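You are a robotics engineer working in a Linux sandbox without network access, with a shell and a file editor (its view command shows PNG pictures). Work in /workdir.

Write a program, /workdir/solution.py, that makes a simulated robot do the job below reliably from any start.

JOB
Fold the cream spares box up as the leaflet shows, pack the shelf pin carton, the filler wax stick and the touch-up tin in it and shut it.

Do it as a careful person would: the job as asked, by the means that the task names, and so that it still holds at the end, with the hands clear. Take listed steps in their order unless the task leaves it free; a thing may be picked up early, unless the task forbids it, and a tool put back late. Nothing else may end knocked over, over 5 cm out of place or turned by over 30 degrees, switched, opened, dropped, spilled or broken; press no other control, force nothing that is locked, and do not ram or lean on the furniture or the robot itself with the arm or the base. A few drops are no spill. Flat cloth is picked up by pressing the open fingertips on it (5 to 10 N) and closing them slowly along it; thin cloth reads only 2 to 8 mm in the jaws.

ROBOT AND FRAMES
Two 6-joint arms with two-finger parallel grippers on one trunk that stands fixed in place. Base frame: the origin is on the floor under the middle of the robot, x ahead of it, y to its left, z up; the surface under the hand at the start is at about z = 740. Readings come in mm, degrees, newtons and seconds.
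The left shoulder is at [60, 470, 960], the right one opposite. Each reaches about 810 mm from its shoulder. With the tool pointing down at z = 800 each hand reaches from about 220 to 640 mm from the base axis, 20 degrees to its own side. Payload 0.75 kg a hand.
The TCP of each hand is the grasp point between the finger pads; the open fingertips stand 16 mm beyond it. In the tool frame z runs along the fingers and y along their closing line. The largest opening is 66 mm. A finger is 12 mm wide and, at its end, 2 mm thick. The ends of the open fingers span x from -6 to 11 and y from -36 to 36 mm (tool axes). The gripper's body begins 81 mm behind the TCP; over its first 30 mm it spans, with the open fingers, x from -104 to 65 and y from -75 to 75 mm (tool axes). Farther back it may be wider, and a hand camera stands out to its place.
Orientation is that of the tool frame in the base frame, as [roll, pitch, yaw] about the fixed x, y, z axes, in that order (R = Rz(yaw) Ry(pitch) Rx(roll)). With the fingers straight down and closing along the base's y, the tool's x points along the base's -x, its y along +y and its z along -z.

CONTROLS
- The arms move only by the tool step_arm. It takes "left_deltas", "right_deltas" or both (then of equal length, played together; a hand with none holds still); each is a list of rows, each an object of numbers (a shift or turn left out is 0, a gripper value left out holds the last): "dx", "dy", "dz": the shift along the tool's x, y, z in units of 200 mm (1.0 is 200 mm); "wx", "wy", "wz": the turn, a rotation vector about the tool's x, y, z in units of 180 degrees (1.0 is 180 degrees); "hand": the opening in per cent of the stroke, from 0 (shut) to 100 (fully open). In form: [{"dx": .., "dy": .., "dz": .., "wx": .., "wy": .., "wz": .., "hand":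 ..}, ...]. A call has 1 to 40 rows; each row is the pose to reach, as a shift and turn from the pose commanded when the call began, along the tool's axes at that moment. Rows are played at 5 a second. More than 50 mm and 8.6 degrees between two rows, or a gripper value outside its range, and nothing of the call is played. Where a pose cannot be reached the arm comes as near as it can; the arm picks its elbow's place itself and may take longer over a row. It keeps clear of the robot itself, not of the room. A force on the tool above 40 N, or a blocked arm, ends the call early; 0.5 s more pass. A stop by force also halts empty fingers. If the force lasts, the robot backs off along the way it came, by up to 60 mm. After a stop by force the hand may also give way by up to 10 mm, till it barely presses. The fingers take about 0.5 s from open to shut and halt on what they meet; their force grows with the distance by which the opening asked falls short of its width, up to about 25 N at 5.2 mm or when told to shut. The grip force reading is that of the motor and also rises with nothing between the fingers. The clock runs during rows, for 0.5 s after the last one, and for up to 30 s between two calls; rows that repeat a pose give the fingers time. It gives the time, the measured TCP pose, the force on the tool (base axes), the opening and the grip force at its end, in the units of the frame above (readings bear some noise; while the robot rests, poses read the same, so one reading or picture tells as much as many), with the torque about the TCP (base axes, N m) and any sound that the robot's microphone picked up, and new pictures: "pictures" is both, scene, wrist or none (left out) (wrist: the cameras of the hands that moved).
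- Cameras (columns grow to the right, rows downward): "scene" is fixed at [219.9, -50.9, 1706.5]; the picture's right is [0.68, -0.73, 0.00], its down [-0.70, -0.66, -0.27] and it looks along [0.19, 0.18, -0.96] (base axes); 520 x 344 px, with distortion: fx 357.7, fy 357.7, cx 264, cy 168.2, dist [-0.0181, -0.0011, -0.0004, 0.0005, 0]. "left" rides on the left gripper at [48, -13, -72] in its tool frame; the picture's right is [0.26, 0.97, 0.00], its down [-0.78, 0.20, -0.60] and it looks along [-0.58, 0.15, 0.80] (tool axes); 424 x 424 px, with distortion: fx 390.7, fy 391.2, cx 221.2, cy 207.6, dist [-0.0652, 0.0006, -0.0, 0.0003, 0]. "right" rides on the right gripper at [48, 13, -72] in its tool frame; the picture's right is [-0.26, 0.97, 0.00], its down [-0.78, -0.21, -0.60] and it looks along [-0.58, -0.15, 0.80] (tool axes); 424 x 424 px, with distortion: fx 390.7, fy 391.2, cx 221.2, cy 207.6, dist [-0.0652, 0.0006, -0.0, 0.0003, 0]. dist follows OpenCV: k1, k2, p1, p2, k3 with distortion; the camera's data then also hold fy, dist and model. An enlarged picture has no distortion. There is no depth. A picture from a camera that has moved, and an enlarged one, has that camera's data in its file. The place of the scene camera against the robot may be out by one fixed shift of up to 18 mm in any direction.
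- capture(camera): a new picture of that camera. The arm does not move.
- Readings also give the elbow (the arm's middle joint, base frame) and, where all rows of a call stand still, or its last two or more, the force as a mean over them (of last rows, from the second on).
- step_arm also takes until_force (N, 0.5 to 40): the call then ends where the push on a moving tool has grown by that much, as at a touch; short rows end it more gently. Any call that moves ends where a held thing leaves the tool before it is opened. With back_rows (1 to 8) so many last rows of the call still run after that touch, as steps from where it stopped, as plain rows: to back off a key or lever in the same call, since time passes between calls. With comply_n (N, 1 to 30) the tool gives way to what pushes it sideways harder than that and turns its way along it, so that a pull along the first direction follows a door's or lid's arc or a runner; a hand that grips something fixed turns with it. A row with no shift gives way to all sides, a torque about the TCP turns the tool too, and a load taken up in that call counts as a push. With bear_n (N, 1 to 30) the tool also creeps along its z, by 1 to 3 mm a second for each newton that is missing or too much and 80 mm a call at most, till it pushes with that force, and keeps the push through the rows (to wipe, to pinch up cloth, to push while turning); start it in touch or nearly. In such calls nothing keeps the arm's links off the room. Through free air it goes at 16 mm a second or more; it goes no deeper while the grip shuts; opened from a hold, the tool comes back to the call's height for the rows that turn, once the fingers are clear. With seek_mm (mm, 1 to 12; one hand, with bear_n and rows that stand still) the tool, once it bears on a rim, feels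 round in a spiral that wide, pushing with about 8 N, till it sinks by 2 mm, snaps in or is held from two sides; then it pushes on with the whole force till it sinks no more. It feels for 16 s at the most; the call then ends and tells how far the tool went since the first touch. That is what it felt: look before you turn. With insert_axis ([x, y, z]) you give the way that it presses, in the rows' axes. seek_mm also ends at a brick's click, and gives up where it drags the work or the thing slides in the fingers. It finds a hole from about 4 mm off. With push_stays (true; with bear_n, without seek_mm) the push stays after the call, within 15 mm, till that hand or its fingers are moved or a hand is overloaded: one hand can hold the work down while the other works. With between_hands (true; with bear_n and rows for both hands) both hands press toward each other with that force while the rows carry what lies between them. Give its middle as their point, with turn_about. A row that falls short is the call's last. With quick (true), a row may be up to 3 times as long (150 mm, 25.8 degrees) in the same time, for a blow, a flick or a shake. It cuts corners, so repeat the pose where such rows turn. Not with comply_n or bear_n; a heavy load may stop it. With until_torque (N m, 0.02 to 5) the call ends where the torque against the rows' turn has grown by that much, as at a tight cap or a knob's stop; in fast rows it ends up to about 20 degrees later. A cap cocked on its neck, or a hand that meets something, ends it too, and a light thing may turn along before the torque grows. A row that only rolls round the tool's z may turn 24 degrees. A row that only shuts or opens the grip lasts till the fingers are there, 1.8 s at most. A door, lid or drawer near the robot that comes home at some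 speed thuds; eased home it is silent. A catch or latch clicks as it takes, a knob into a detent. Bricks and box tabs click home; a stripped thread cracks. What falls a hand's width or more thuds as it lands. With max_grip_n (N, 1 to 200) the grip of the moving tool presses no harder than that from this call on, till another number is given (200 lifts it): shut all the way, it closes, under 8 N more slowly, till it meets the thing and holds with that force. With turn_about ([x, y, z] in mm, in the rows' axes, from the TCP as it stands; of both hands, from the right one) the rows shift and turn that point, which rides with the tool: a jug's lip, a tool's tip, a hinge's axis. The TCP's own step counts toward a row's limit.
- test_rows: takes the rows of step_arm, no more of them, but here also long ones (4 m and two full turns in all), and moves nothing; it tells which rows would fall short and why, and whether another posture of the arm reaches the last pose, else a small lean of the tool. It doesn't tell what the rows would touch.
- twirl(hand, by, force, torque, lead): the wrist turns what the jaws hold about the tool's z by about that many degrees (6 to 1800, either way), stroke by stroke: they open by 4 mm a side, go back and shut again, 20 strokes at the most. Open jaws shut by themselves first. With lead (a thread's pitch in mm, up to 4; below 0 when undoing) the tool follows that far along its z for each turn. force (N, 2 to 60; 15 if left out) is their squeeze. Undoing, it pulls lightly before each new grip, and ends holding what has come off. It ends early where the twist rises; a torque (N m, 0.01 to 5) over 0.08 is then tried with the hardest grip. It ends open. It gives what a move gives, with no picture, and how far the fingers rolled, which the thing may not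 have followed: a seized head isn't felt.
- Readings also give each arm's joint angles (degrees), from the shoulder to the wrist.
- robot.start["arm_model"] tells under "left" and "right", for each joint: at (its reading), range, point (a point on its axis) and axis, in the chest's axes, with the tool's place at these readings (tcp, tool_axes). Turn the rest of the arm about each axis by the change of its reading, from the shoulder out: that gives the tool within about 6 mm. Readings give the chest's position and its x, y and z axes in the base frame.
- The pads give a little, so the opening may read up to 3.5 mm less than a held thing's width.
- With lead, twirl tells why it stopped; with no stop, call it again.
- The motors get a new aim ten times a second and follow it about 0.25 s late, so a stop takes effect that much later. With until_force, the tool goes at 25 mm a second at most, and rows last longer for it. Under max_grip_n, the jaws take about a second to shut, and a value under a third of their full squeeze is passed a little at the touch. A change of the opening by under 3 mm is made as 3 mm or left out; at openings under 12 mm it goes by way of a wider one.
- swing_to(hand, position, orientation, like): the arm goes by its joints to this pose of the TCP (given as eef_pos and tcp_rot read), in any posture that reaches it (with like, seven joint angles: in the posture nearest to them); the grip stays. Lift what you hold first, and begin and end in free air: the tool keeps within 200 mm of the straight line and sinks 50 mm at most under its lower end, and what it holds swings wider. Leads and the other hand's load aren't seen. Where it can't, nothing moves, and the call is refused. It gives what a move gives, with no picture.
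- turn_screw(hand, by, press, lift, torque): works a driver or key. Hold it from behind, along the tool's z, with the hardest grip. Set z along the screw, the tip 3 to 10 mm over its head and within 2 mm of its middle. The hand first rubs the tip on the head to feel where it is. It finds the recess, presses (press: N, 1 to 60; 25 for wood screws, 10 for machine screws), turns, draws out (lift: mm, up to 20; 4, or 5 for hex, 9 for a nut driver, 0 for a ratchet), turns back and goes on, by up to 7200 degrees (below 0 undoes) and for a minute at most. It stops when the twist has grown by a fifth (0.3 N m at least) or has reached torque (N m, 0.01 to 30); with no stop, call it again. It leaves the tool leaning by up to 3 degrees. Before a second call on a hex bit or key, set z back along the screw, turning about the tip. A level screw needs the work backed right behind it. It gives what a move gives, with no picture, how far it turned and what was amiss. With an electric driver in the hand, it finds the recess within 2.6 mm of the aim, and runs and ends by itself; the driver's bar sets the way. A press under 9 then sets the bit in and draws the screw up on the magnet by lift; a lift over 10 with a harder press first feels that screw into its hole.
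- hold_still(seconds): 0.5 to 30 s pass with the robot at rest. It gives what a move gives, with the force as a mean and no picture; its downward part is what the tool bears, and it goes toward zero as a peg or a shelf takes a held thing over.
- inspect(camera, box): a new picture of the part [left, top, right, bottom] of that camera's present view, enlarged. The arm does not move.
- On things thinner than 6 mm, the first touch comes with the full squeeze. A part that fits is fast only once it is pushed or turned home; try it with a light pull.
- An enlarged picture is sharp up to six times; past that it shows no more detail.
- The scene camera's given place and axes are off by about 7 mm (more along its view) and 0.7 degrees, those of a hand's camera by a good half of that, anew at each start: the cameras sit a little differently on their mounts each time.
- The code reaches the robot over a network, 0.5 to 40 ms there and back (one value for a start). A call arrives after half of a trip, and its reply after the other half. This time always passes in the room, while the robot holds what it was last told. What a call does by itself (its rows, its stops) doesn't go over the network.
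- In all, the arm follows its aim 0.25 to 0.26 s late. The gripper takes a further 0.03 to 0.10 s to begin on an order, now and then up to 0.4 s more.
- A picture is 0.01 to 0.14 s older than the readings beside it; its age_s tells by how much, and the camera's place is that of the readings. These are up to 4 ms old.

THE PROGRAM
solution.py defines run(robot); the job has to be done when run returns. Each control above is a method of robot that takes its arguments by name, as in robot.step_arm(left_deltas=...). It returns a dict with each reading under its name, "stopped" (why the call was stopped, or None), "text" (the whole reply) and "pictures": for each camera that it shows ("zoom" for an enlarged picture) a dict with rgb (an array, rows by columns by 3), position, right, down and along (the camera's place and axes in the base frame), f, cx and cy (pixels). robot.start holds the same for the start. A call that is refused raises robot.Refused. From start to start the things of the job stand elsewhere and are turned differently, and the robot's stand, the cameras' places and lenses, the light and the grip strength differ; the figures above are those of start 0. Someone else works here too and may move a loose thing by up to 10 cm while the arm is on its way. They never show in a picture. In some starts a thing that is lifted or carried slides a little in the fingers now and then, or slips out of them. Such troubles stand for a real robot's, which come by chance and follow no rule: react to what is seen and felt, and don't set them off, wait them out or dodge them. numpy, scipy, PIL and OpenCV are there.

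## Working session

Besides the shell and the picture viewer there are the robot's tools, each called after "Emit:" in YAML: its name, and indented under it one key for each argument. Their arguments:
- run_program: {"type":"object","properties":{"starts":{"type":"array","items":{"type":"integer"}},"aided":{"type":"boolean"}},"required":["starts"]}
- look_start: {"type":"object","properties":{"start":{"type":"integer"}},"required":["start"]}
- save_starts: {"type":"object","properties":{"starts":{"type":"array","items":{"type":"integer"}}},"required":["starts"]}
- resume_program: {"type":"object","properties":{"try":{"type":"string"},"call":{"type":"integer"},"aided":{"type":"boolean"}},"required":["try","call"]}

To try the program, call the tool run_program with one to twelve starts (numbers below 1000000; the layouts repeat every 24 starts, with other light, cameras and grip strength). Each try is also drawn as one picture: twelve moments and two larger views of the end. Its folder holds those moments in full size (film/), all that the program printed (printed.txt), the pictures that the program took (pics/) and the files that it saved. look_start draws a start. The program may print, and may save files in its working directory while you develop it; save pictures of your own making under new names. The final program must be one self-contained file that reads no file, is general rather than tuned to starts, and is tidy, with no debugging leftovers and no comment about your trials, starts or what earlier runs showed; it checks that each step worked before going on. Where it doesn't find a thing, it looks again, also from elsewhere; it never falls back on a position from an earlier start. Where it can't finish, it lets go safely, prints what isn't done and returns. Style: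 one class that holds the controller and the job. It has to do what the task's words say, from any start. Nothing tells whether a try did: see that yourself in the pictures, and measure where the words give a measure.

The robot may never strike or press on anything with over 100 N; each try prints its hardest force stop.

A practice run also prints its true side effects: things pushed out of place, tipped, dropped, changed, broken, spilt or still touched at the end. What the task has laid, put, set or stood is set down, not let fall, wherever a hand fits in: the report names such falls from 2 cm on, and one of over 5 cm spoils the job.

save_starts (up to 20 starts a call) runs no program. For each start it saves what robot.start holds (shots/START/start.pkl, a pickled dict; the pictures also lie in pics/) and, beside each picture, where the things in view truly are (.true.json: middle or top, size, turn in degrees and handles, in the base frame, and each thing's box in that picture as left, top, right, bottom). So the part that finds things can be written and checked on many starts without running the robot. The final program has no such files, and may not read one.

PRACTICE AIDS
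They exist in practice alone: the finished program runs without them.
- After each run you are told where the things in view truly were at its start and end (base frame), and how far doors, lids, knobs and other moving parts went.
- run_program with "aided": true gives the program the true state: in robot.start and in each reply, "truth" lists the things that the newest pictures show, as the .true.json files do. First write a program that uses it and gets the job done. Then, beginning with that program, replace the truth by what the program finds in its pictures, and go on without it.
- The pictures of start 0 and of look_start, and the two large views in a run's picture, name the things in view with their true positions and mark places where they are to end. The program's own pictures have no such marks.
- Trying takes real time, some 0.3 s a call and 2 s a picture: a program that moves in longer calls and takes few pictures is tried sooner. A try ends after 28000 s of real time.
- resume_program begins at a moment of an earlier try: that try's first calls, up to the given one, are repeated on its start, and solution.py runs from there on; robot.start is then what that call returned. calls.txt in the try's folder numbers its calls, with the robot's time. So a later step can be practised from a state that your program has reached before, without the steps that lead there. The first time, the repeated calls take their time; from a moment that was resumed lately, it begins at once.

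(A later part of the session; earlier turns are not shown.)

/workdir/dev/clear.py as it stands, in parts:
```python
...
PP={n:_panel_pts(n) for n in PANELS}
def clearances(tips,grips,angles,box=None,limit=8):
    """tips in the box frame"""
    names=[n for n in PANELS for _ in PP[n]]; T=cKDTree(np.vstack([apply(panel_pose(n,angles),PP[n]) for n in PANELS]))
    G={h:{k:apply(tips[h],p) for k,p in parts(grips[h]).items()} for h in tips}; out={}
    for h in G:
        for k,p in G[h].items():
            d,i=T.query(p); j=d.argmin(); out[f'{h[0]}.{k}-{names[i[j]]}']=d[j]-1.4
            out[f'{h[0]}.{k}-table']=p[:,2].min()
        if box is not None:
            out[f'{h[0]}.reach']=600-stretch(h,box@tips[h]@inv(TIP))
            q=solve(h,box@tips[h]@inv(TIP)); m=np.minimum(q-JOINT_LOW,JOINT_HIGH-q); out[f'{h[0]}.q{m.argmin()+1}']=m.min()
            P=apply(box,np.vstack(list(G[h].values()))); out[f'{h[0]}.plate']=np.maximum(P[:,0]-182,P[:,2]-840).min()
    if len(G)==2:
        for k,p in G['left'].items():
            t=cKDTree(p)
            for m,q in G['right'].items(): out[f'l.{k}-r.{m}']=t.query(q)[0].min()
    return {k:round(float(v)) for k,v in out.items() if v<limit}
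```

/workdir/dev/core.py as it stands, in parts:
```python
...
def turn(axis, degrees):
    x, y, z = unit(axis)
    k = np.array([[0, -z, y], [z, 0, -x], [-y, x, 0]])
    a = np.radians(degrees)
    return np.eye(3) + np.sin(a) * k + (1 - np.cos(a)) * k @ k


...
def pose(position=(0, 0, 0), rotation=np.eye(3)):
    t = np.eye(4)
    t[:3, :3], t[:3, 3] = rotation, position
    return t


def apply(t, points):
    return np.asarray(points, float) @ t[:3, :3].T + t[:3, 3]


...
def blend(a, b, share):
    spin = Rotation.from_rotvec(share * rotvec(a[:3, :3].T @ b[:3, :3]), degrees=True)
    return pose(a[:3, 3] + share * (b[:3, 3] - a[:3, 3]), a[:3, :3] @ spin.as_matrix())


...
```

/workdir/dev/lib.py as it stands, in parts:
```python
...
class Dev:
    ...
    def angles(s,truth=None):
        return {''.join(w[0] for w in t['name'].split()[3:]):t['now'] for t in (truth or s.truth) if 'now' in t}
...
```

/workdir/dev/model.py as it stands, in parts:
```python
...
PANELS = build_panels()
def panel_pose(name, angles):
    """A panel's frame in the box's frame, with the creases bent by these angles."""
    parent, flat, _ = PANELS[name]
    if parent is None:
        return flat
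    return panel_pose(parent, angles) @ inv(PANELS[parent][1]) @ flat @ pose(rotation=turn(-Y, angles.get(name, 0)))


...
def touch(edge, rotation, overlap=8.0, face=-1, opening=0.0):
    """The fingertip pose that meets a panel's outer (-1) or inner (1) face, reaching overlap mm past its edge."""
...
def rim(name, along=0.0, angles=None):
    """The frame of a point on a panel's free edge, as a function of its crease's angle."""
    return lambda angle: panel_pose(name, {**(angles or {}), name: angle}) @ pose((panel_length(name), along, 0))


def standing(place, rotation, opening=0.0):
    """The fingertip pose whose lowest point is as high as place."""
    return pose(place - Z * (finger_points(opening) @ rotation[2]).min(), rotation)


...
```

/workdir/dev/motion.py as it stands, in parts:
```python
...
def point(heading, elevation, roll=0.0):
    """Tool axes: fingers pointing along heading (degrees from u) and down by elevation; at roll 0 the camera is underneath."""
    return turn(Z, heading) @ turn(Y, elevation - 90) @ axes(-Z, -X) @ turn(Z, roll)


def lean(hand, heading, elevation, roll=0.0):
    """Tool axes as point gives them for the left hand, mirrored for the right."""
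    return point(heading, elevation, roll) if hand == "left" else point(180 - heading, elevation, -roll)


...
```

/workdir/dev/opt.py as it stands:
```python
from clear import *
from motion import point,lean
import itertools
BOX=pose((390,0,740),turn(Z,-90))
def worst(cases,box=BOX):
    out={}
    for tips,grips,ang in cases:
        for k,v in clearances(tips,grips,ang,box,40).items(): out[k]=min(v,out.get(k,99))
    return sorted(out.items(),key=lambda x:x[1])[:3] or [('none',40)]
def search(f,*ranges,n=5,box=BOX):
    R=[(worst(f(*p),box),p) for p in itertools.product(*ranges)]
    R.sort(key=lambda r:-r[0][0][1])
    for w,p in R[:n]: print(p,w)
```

```bash
cd /workdir/dev && python3 - <<'E'
s=open('clear.py').read()
s=s.replace("out[f'{h[0]}.q{m.argmin()+1}']=m.min()","out[f'{h[0]}.q{m.argmin()+1}']=2*m.min(); out[f'{h[0]}.sing']=q[4]-3")
s=s.replace("""    names=[n for n in PANELS for _ in PP[n]]; T=cKDTree(np.vstack([apply(panel_pose(n,angles),PP[n]) for n in PANELS]))
""","""    T=_tree(tuple(sorted(angles.items())))
""").replace("def clearances(","""import functools
names=[n for n in PANELS for _ in PP[n]]
@functools.lru_cache(200)
def _tree(a): return cKDTree(np.vstack([apply(panel_pose(n,dict(a)),PP[n]) for n in PANELS]))
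parts=functools.lru_cache(200)(parts)
def clearances(""").replace("d,i=T.query(p); j=d.argmin(); out[f'{h[0]}.{k}-{names[i[j]]}']=d[j]-1.4","d,i=T.query(p,distance_upper_bound=45); j=d.argmin(); out[f'{h[0]}.{k}-{names[i[j]%len(names)]}']=d[j]-1.4").replace("t.query(q)[0]","t.query(q,distance_upper_bound=45)[0]")
open('clear.py','w').write(s)
s=open('opt.py').read()
s=s.replace("def worst(cases,box=BOX):","def worst(cases,box=BOX,skip=()):").replace("out[k]=min(v,out.get(k,99))","\n            if not any(x in k for x in skip): out[k]=min(v,out.get(k,99))").replace("[:3]","[:5]")
s+='''def climb(f,lo,hi,n=500,box=BOX,skip=(),seed=0,show=2):
    rng=np.random.default_rng(seed); lo,hi=np.array(lo,float),np.array(hi,float); R=[]
    for i in range(n):
        p=rng.uniform(lo,hi) if i<n//3 else np.clip(R[rng.integers(6)][2]+rng.normal(size=len(lo))*(hi-lo)*0.12*(1.15-i/n),lo,hi)
        p=p.round(); w=worst(f(*p),box,skip); R.append((sum(np.exp(-v/4) for _,v in w),w,p)); R.sort(key=lambda r:r[0])
    for _,w,p in R[:show]: print(p.astype(int).tolist(),w)
'''
open('opt.py','w').write(s)
E
cat > o.py <<'E'
from opt import *
A={'back wall':35,'left back ear':95,'right back ear':90}
B=pose((410,0,740),turn(Z,-90))
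def f(u,v,h,e,r,t,el,yaw):
    H=standing(vec(u,v,CARD),lean('right',h,e,r)); out=[]
    for a in (70,100,125,150,174):
        R=blend(pose(rotation=point(90,72,90)),pose(rotation=turn(Y,-t)@point(90,el,yaw)),np.interp(a,(40,120),(0,1)))[:3,:3]
        L=touch(rim('front wall',u-45)(a),R,10)
        out.append(({'left':pose(vec(8,15,0)*np.sin(np.radians(a)))@L,'right':H},{'left':0,'right':0},{**A,'front wall':a}))
    return out
climb(f,(-30,18,-30,45,-60,10,70,0),(40,24,30,75,60,50,110,150),box=B,skip=('l.finger-front wall','l.finger-left front ear'),show=3)
E
time python3 o.py
```

```text
[-20, 22, -16, 67, -48, 45, 93, 89] [('r.finger-front wall', 15), ('r.q2', 18), ('r.cam-right back ear', 21), ('l.sing', 26), ('l.finger-table', 26)]
[-18, 22, -16, 68, -49, 45, 93, 86] [('r.finger-front wall', 14), ('r.q2', 18), ('r.cam-right back ear', 23), ('r.cam-front wall', 23), ('r.rail-right back ear', 26)]
[-23, 22, -17, 64, -48, 42, 90, 94] [('r.finger-front wall', 15), ('r.cam-right back ear', 18), ('r.q2', 18), ('l.sing', 23), ('r.finger-base', 26)]
real	0m19.635s
user	0m19.518s
sys	0m0.060s
```

```bash
cd /workdir; ls; wc -l dev/*.py; cat solution.py
```

```text
dev
pics
runs
shots
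solution.py
start0
tmp
   10 dev/cl.py
   45 dev/clear.py
  445 dev/core.py
   14 dev/exp_main.py
  190 dev/fold.py
   60 dev/harness.py
  125 dev/lib.py
   92 dev/model.py
   20 dev/mont.py
   66 dev/motion.py
   11 dev/o.py
   20 dev/opt.py
   47 dev/vis.py
 1145 total
import sys,os; sys.path.insert(0,'/workdir/dev')
from harness import *
from fold import *
class J(Harness,Fold):
    def locate(s): s.truth('locate'); s.box=s.true_box.copy()
    def angle(s,name): return s.ang().get(SHORT[name])
    def go(s):
        s.crease_front_wall(); s.withdraw('left'); s.checkpoint('front')
        s.withdraw('right'); s.press('right',vec(125,0,CARD),lean('right',10,55)); s.locate()
        s.crease_front_ear('left'); s.withdraw('right');s.press('left',vec(-125,0,CARD),lean('left',10,55)); s.locate()
        s.crease_front_ear('right'); s.withdraw('left'); s.locate(); s.checkpoint('ears')
def run(robot):
    j=J(robot); j.main(j.go)
```

```bash
cd /workdir; cat dev/core.py
```

```text
import cv2
import numpy as np
from scipy.ndimage import map_coordinates
from scipy.optimize import least_squares
from scipy.spatial.transform import Rotation

inv = np.linalg.inv
norm = np.linalg.norm
SIDE = {"left": -1, "right": 1}
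TABLE = 740.0
CARD = 2.8
X, Y, Z = np.eye(3)


def vec(*values):
    return np.array(values, float)


def unit(v):
    return np.asarray(v, float) / norm(v)


def turn(axis, degrees):
    x, y, z = unit(axis)
    k = np.array([[0, -z, y], [z, 0, -x], [-y, x, 0]])
    a = np.radians(degrees)
    return np.eye(3) + np.sin(a) * k + (1 - np.cos(a)) * k @ k


def rotvec(matrix):
    return Rotation.from_matrix(matrix).as_rotvec(degrees=True)


def axes(z, x):
    """The rotation with this z axis whose x axis lies nearest to x."""
    z = unit(z)
    x = unit(np.asarray(x, float) - z * np.dot(x, z))
    return np.c_[x, np.cross(z, x), z]


def pose(position=(0, 0, 0), rotation=np.eye(3)):
    t = np.eye(4)
    t[:3, :3], t[:3, 3] = rotation, position
    return t


def apply(t, points):
    return np.asarray(points, float) @ t[:3, :3].T + t[:3, 3]


def nudge(t, step):
    """t shifted (mm) and turned (degrees) in its own axes."""
    return t @ pose(step[:3], Rotation.from_rotvec(step[3:], degrees=True).as_matrix())


def blend(a, b, share):
    spin = Rotation.from_rotvec(share * rotvec(a[:3, :3].T @ b[:3, :3]), degrees=True)
    return pose(a[:3, 3] + share * (b[:3, 3] - a[:3, 3]), a[:3, :3] @ spin.as_matrix())


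# ---- arm
TIP = pose((2.95, 0, 16.5))
FLANGE = np.array([[0, 0, 1], [0, 1, 0], [-1, 0, 0.0]])
UPPER, FORE, HAND = vec(59.55, 0, 300), 300.0, 199.7
JOINT_LOW = vec(-175, -104, 2, -175, -105, -175)
JOINT_HIGH = vec(175, 70, 178, 175, 126, 175)
SAG = vec(0, 0.16, 0.18, 0.9, 0.55, 0)
STICTION = vec(0.24, 0.1, 0.16, 0.12, 0.14, 0.33)
LOAD_STICTION = vec(0, 0.095, 0.085, 0, 0, 0)
SOFTNESS = vec(0.67, 0.235, 0.225, 0.8, 0.62, 4.0)


def shoulder(hand):
    return vec(60, -470 * SIDE[hand], 960)


def linkage(hand, joints):
    """The TCP's pose, and a point and the axis of each joint."""
    g = SIDE[hand]
    s = shoulder(hand)
    r1 = turn(Z, g * joints[0])
    r2 = r1 @ turn(Y, joints[1])
    r3 = r2 @ turn(Y, joints[2] - 90)
    r4 = r3 @ turn(X, g * joints[3])
    r5 = r4 @ turn(Y, joints[4])
    r6 = r5 @ turn(X, g * joints[5])
    elbow = s + r2 @ UPPER
    wrist = elbow + FORE * r3[:, 0]
    return (pose(wrist + HAND * r6[:, 0], r6 @ FLANGE),
            np.array([s, s, elbow, wrist, wrist, wrist]),
            np.array([g * Z, r1[:, 1], r1[:, 1], g * r3[:, 0], r4[:, 1], g * r5[:, 0]]))


def forward(hand, joints):
    return linkage(hand, joints)[0]


def stretch(hand, tcp):
    return norm(tcp[:3, 3] - HAND * tcp[:3, 2] - shoulder(hand))


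def solve(hand, tcp, near=None):
    """Joint angles for a TCP pose: the wrist posture nearest to near, else bent forward."""
    g = SIDE[hand]
    w = tcp[:3, 3] - HAND * tcp[:3, 2] - shoulder(hand)
    upper, crank = norm(UPPER), np.arctan2(UPPER[0], UPPER[2])
    bend = np.arccos(np.clip((w @ w - upper ** 2 - FORE ** 2) / (2 * upper * FORE), -1, 1))
    lean = np.arctan2(norm(w[:2]), w[2]) - np.arctan2(FORE * np.sin(bend), upper + FORE * np.cos(bend))
    q1, q2, q3 = np.degrees([np.arctan2(w[1], w[0]), lean - crank, bend + crank])
    m = (turn(Z, q1) @ turn(Y, q2 + q3 - 90)).T @ tcp[:3, :3] @ FLANGE.T
    options = [np.r_[g * q1, q2, q3, np.degrees([g * np.arctan2(f * m[1, 0], -f * m[2, 0]),
                                                 f * np.arccos(np.clip(m[0, 0], -1, 1)),
                                                 g * np.arctan2(f * m[0, 1], f * m[0, 2])])] for f in (1, -1)]
    if near is None:
        return options[0]
    return min(options, key=lambda q: norm((q - near + 180) % 360 - 180))


def weight_torque(hand, joints):
    """The torque that the arm's own weight puts on each joint."""
    tcp, points, joint_axes = linkage(hand, joints)
    torque = np.zeros(6)
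    for mass, centre, count in ((0.75, apply(tcp, (-12, 0, -125)), 6), (0.75, (points[2] + points[3]) / 2, 3),
                                (0.8, 0.3 * points[1] + 0.7 * points[2], 2)):
        torque[:count] += (joint_axes * np.cross(centre - points, -9.81e-3 * mass * Z)).sum(1)[:count]
    return torque


# ---- blank
HALF_OUTLINE = [
    (5.5, -106), (9, -109.5), (10.7, -115), (91, -115), (91, -113.3), (115.5, -111.5), (140.3, -97.5), (140.3, -61),
    (136.5, -57.5), (136.5, -55.6), (155.5, -55.6), (155.5, -51.6), (220.7, -48.4), (220.7, -38.7), (223.7, -37),
    (223.7, -19.7), (220.7, -18), (220.7, 18), (223.7, 19.7), (223.7, 37), (220.7, 38.7), (220.7, 48.4), (155.5, 51.6),
    (155.5, 55.6), (136.5, 55.6), (136.5, 57.5), (140.3, 61), (140.3, 97.5), (115.5, 111.5), (91, 113.3), (91, 119.5),
    (100, 123.5), (108, 129.5), (116.5, 138), (125, 149), (134.4, 162.5), (134.4, 195.3), (83, 213.5), (83, 220.3),
    (77.8, 220.3), (77.8, 253), (76.5, 261), (71.5, 269), (64, 273.8), (56, 275.2)]
OUTLINE = np.array(HALF_OUTLINE + [(-u, v) for u, v in HALF_OUTLINE[::-1]])
SLOTS = [np.array([(u - 2.3, v - 11.3), (u - 2.3, v + 11.3), (u + 2.3, v + 11.3), (u + 2.3, v - 11.3)])
         for u in (-87, 87) for v in (-28.3, 28.3)]


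def edge_samples(polygons, height, step=3.0):
    """Rows of (point, tangent, direction toward the dark side) along the polygons' longer edges."""
    rows = []
    for polygon in polygons:
        for a, b in zip(polygon, np.roll(polygon, -1, 0)):
            length = norm(b - a)
            if length < 7 or abs(a[0]) > 222:
                continue
            t = (b - a) / length
            count = max(int((length - 2) / step), 1)
            for s in 1.5 + (np.arange(count) + 0.5) / count * (length - 3):
                rows.append([[*(a + s * t), height], [*t, 0], [t[1], -t[0], 0]])
    return np.array(rows)


BLANK_EDGES = edge_samples([OUTLINE] + SLOTS, CARD)


def finger_corner(opening, finger, depth, across, outer):
    """A point on one of a finger's four long edges, depth mm behind its end, in the tool frame."""
    return vec(2.95 + across * (5.1 + 0.264 * depth),
               finger * (opening / 2 + 0.16 + (1.1 + 0.225 * depth if outer else 0.052 * depth)), 16.5 - depth)


def finger_edges(opening):
    rows = []
    for finger in (-1, 1):
        for across, outer, dark in ((-1, False, X), (1, True, -finger * Y)):
            for depth in np.linspace(2, 22, 8):
                point = finger_corner(opening, finger, depth, across, outer)
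                rows.append([point, unit(finger_corner(opening, finger, 0, across, outer) - point), dark])
        rows += [[finger_corner(opening, finger, 0, across, False), X, -Z] for across in np.linspace(-0.7, 0.7, 5)]
    return np.array(rows)


# ---- pictures
def camera_pose(picture):
    return pose(picture["position"], axes(picture["along"], picture["right"]))


def project(picture, camera, points):
    local = apply(inv(camera), points)
    depth = np.maximum(local[..., 2], 1.0)
    x, y = local[..., 0] / depth, local[..., 1] / depth
    if "dist" in picture:
        k1, k2, p1, p2, _ = picture["dist"]
        r = np.minimum(x * x + y * y, 1.5)
        gain = 1 + k1 * r + k2 * r * r
        xy, xx, yy = np.clip([x * y, x * x, y * y], -1.5, 1.5)
        x, y = x * gain + 2 * p1 * xy + p2 * (r + 2 * xx), y * gain + p1 * (r + 2 * yy) + 2 * p2 * xy
    return np.stack([picture["f"] * x + picture["cx"], picture.get("fy", picture["f"]) * y + picture["cy"]], -1)


def sample(image, pixels, **options):
    return map_coordinates(image, [pixels[..., 1], pixels[..., 0]], **{"order": 1, "mode": "nearest", **options})


def grey(picture, blur=0.8):
    return cv2.GaussianBlur(picture["rgb"][..., 1].astype(np.float32), (0, 0), blur)


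def split_level(values):
    """Otsu's threshold, and the contrast between its two classes."""
    level, _ = cv2.threshold(values.astype(np.uint8).reshape(-1, 1), 0, 255, cv2.THRESH_OTSU)
    bright = values > level + 1
    if bright.all() or not bright.any():
        return level, 0.0
    return level, values[bright].mean() - values[~bright].mean()


def find_edges(picture, image, camera, edges, reach, least, hidden=None):
    """For each edge sample: the nearest strong bright-to-dark step, its normal and whether there is one."""
    at = project(picture, camera, edges[:, 0])
    along = project(picture, camera, edges[:, 0] + 0.2 * edges[:, 1]) - at
    normal = np.c_[-along[:, 1], along[:, 0]] / (norm(along, axis=1)[:, None] + 1e-9)
    normal *= np.sign(((project(picture, camera, edges[:, 0] + 0.2 * edges[:, 2]) - at) * normal).sum(1))[:, None]
    offsets = np.arange(-reach - 1.5, reach + 1.51, 0.5)
    lines = at[:, None] + offsets[None, :, None] * normal[:, None]
    values = sample(image, lines)
    drop, offsets = values[:, :-2] - values[:, 2:], offsets[1:-1]
    hidden = np.zeros(image.shape, np.uint8) if hidden is None else hidden.astype(np.uint8)
    usable = np.where(sample(hidden, lines, order=0, mode="constant", cval=1)[:, 1:-1] > 0, 0, drop)
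    row = np.arange(len(edges))
    k = np.clip((usable * (1 - 0.5 * abs(offsets) / (reach + 1))).argmax(1), 2, len(offsets) - 3)
    k += np.stack([drop[row, k - 1], drop[row, k], drop[row, k + 1]], 1).argmax(1) - 1
    a, b, c = drop[row, k - 1], drop[row, k], drop[row, k + 1]
    shift = offsets[k] + 0.5 * np.clip(0.5 * (a - c) / (a - 2 * b + c - 1e-6), -1, 1)
    inside = (at > 3).all(1) & (at < np.array(image.shape[::-1]) - 4).all(1)
    return at + shift[:, None] * normal, normal, inside & (usable[row, k] > least) & (b >= a) & (b >= c)


def refine_camera(picture, camera, edges, hidden, reaches):
    """Camera pose fitted to the edges, its information matrix, and how many and what share of them agree."""
    image = grey(picture)
    _, contrast = split_level(image[~hidden])
    information, error = np.zeros((6, 6)), np.zeros(0)
    for reach in reaches:
        target, normal, ok = find_edges(picture, image, camera, edges, reach, 0.12 * contrast, hidden)
        if ok.sum() < 20:
            return camera, information, 0, 0.0

        def misfit(c):
            return ((project(picture, c, edges[ok, 0]) - target[ok]) * normal[ok]).sum(1)

        for i in range(4):
            error = misfit(camera)
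            slope = np.stack([(misfit(nudge(camera, 0.01 * e)) - error) / 0.01 for e in np.eye(6)], 1)
            weight = 1 / (1 + (error / max(reach / (3 + 2 * i), 0.4)) ** 2)
            information = slope.T @ (slope * weight[:, None])
            camera = nudge(camera, -np.linalg.solve(information + 0.02 * np.eye(6), slope.T @ (weight * error)))
    return camera, information, int((abs(error) < 1).sum()), float((abs(error) < 1).mean())


def aim_camera(picture, camera, hidden):
    """The camera turned so that the flat blank's shape covers what is bright in the picture."""
    image = grey(picture)
    level, _ = split_level(image[~hidden])
    seen = np.where(hidden, 0, np.where(image > level, 1, -1)).astype(np.float32)
    seen = cv2.resize(seen, None, fx=0.25, fy=0.25, interpolation=cv2.INTER_AREA)
    margin, best = 24, -np.inf
    outline = edge_samples([OUTLINE], CARD)[:, 0]
    for _ in range(2):
        for rolled in [nudge(camera, vec(0, 0, 0, 0, 0, roll)) for roll in (-6, -3, 0, 3, 6)]:
            shape = -np.ones(np.add(seen.shape, 2 * margin), np.float32)
            pixels = np.clip(project(picture, rolled, outline) / 4 + margin, -2000, 2000)
            cv2.fillPoly(shape, [pixels.round().astype(np.int32)], 1)
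            _, score, _, at = cv2.minMaxLoc(cv2.matchTemplate(shape, seen, cv2.TM_CCORR))
            if score > best:
                pan, tilt = np.degrees(4 * (np.array(at) - margin) / picture["f"])
                best, camera = score, nudge(rolled, vec(0, 0, 0, -tilt, pan, 0))
    return camera


def top_view(picture, camera, frame, low, high, step):
    """The picture laid out on the xy plane of frame: rows run along its y, columns along its x."""
    x, y = np.meshgrid(np.arange(low[0], high[0], step), np.arange(low[1], high[1], step))
    pixels = project(picture, camera, apply(frame, np.stack([x, y, 0 * x], -1))).astype(np.float32)
    return cv2.remap(picture["rgb"], pixels[..., 0], pixels[..., 1], cv2.INTER_LINEAR)


class Failed(Exception):
    """A step of the job did not work."""


class Core:
    def __init__(self, robot):
        self.robot = robot
        self.readings = robot.start
        self.aim = {hand: self.read_tcp(hand) for hand in SIDE}
        self.offset = {hand: np.zeros(6) for hand in SIDE}
        self.goal = {hand: self.aim[hand] @ TIP for hand in SIDE}
        self.drag = {hand: np.zeros(6) for hand in SIDE}
        self.push = {hand: np.zeros(3) for hand in SIDE}
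        self.grip = {hand: 66.0 for hand in SIDE}
        self.mount = {}
        self.scene_fix = np.eye(4)
        self.box = np.eye(4)

    def log(self, *a):
        pass

    # ---- readings
    def call(self, control, **arguments):
        reply = getattr(self.robot, control)(**arguments)
        if "left_eef_pos" in reply:
            self.readings = reply
        return reply

    def read_tcp(self, hand):
        rotation = Rotation.from_euler("xyz", self.readings[hand + "_tcp_rot"], degrees=True)
        return pose(self.readings[hand + "_eef_pos"], rotation.as_matrix())

    def joints(self, hand):
        return solve(hand, self.read_tcp(hand), np.delete(self.readings[hand + "_joint angles"], 2))

    def tcp(self, hand):
        return forward(hand, self.joints(hand) + self.offset[hand])

    def tip(self, hand):
        """Where the fingertips truly are, in the box's frame."""
        return inv(self.box) @ self.tcp(hand) @ TIP

    def opening(self, hand):
        return self.readings[hand + "_gripper_width"]

    def look(self, camera, window=None):
        if window is None:
            return self.call("capture", camera=camera)["pictures"][camera]
        return self.call("inspect", camera=camera, box=[int(v) for v in window])["pictures"]["zoom"]

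    # ---- motion
    def swing(self, hand, tip):
        """By the joints to a fingertip pose in the base frame."""
        joints = solve(hand, tip @ inv(TIP))
        aim = forward(hand, joints - self.offset[hand] - SAG * weight_torque(hand, joints))
        self.call("swing_to", hand=hand, position=aim[:3, 3].tolist(), like=np.insert(joints, 2, 0).tolist(),
                  orientation=Rotation.from_matrix(aim[:3, :3]).as_euler("xyz", degrees=True).tolist())
        self.aim[hand], self.goal[hand], self.drag[hand] = aim, tip, np.zeros(6)

    def park_pose(self, hand):
        return pose((330, -430 * SIDE[hand], 980), axes(-Z, -X))

    # ---- finding the blank
    def find_blank(self):
        picture = self.look("scene")
        camera = self.scene_fix @ camera_pose(picture)
        step, low, high, half = 4.0, vec(-200, -700), vec(950, 700), 80
        view = top_view(picture, camera, pose((0, 0, TABLE + CARD)), low, high, step)[..., 1].astype(np.float32)
        best = -np.inf
        for yaw in range(-180, 180, 3):
            shape = np.zeros((2 * half + 1, 2 * half + 1), np.float32)
            cv2.fillPoly(shape, [(OUTLINE @ turn(Z, yaw)[:2, :2].T / step + half).round().astype(np.int32)], 1)
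            rim = cv2.dilate(shape, np.ones((9, 9))) - shape
            band = shape - cv2.erode(shape, np.ones((9, 9)))
            _, score, _, at = cv2.minMaxLoc(cv2.matchTemplate(view, band / band.sum() - rim / rim.sum(), cv2.TM_CCORR))
            if score > best:
                best, self.box = score, pose((*(low + step * (np.array(at) + half)), TABLE), turn(Z, yaw))
        self.log("blank", best, self.box[:3, 3], rotvec(self.box[:3, :3]))
        return picture

    def survey_poses(self, hand):
        """Fingertip poses from which this hand's camera sees the blank from well-spread directions."""
        g = SIDE[hand]
        for heading, roll, pitch, u, v, distance in ((5, -18, 0, 30, 40, 330), (10, 20, 12, 60, 20, 250),
                                                     (55, 0, -20, 50, 30, 340), (70, -28, 12, 50, 60, 260),
                                                     (95, 28, 10, 50, 30, 330), (135, 0, 0, 40, 60, 280)):
            for ease in np.linspace(1, 0, 6):
                rotation = turn(Z, g * heading) @ turn(X, g * roll * ease) @ turn(Y, -pitch * ease) @ axes(-Z, -X)
                camera = pose(rotation=rotation) @ inv(TIP) @ self.mount[hand]
                target = apply(self.box, (g * (u + 90 * (1 - ease)), v, 0))
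                tip = pose(target - distance * camera[:3, 2] - camera[:3, 3], rotation)
                tip[0, 3] = np.clip(tip[0, 3], 250, 540)
                tip[2, 3] = max(tip[2, 3], TABLE + 90)
                joints = solve(hand, tip @ inv(TIP))
                if 230 < stretch(hand, tip @ inv(TIP)) < 585 and 20 < joints[4] < 120 and abs(joints[5]) < 170:
                    yield tip
                    break

    def calibrate(self):
        """Finds the joints' offsets, the cameras' mounts and the blank's place from pictures of the blank."""
        views, brightest = [], {}
        for hand in SIDE:
            shots = []
            for tip in list(self.survey_poses(hand)):
                try:
                    self.swing(hand, tip)
                except self.robot.Refused:
                    continue
                shots.append((self.joints(hand), self.look(hand)))
            self.swing(hand, self.park_pose(hand))
            image = np.max([grey(picture) for _, picture in shots], 0)
            level, _ = split_level(np.concatenate([grey(picture) for _, picture in shots]))
            hidden = cv2.dilate((image < 0.6 * level).astype(np.uint8), np.ones((9, 9))) > 0
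            brightest[hand] = shots[0][1], image
            for joints, picture in shots:
                camera = aim_camera(picture, inv(self.box) @ camera_pose(picture), hidden)
                camera, information, count, share = refine_camera(picture, camera, BLANK_EDGES, hidden,
                                                                  (30, 20, 12, 8, 5, 3, 3))
                self.log(hand, joints, count, share)
                if count > 100 and share > 0.85:
                    spread = inv(information + 1e-6 * np.eye(6)) + np.diag([0.3, 0.3, 0.3, 0.06, 0.06, 0.06]) ** 2
                    views.append((hand, joints, camera, np.linalg.cholesky(inv(spread)).T))
        box, mounts, fingers = self.box, dict(self.mount), {}
        edges = finger_edges(66)

        def adopt(x):
            self.box = nudge(box, vec(x[24], x[25], x[27], 0, 0, x[26]))
            for i, hand in enumerate(SIDE):
                self.offset[hand] = x[12 * i:12 * i + 6].copy()
                self.mount[hand] = nudge(mounts[hand], x[12 * i + 6:12 * i + 12])

        def misfit(x):
            adopt(x)
            errors = [x / np.r_[np.tile([1.5, 0.5, 0.7, 3, 3, 3, 6, 6, 8, 0.4, 0.4, 0.4], 2), 30, 30, 5, 1.0]]
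            for hand, joints, camera, weight in views:
                gap = inv(self.box @ camera) @ forward(hand, joints + self.offset[hand]) @ self.mount[hand]
                errors.append(weight @ np.r_[gap[:3, 3], rotvec(gap[:3, :3])])
            for hand, (target, normal, ok) in fingers.items():
                seen = project(brightest[hand][0], self.mount[hand], edges[:, 0])
                errors.append(((seen - target) * normal).sum(1)[ok] / 1.5)
            return np.concatenate(errors)

        fit = least_squares(misfit, np.zeros(28), loss="soft_l1", f_scale=2)
        for reach in (14, 4):
            adopt(fit.x)
            for hand, (picture, image) in brightest.items():
                fingers[hand] = find_edges(picture, image, self.mount[hand], edges, reach, 10)
            fit = least_squares(misfit, fit.x, loss="soft_l1", f_scale=2)
            self.log("cal", fit.cost, fit.x, [f[2].sum() for f in fingers.values()])
        adopt(fit.x)

    def survey(self):
        for hand in SIDE:
            self.mount[hand] = inv(self.read_tcp(hand)) @ camera_pose(self.robot.start["pictures"][hand])
        for hand in SIDE:
            self.swing(hand, self.park_pose(hand))
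        picture = self.find_blank()
        rough = inv(self.box) @ camera_pose(picture)
        self.calibrate()
        corners = project(picture, rough, BLANK_EDGES[:, 0])
        zoom = self.look("scene", np.r_[np.maximum(corners.min(0) - 8, 0),
                                        np.minimum(corners.max(0) + 8, picture["rgb"].shape[1::-1])])
        self.scene_zoom, self.scene_rough, self.scene_picture = zoom, rough, picture
        self.scene_fix = self.box @ rough @ inv(camera_pose(picture))
```

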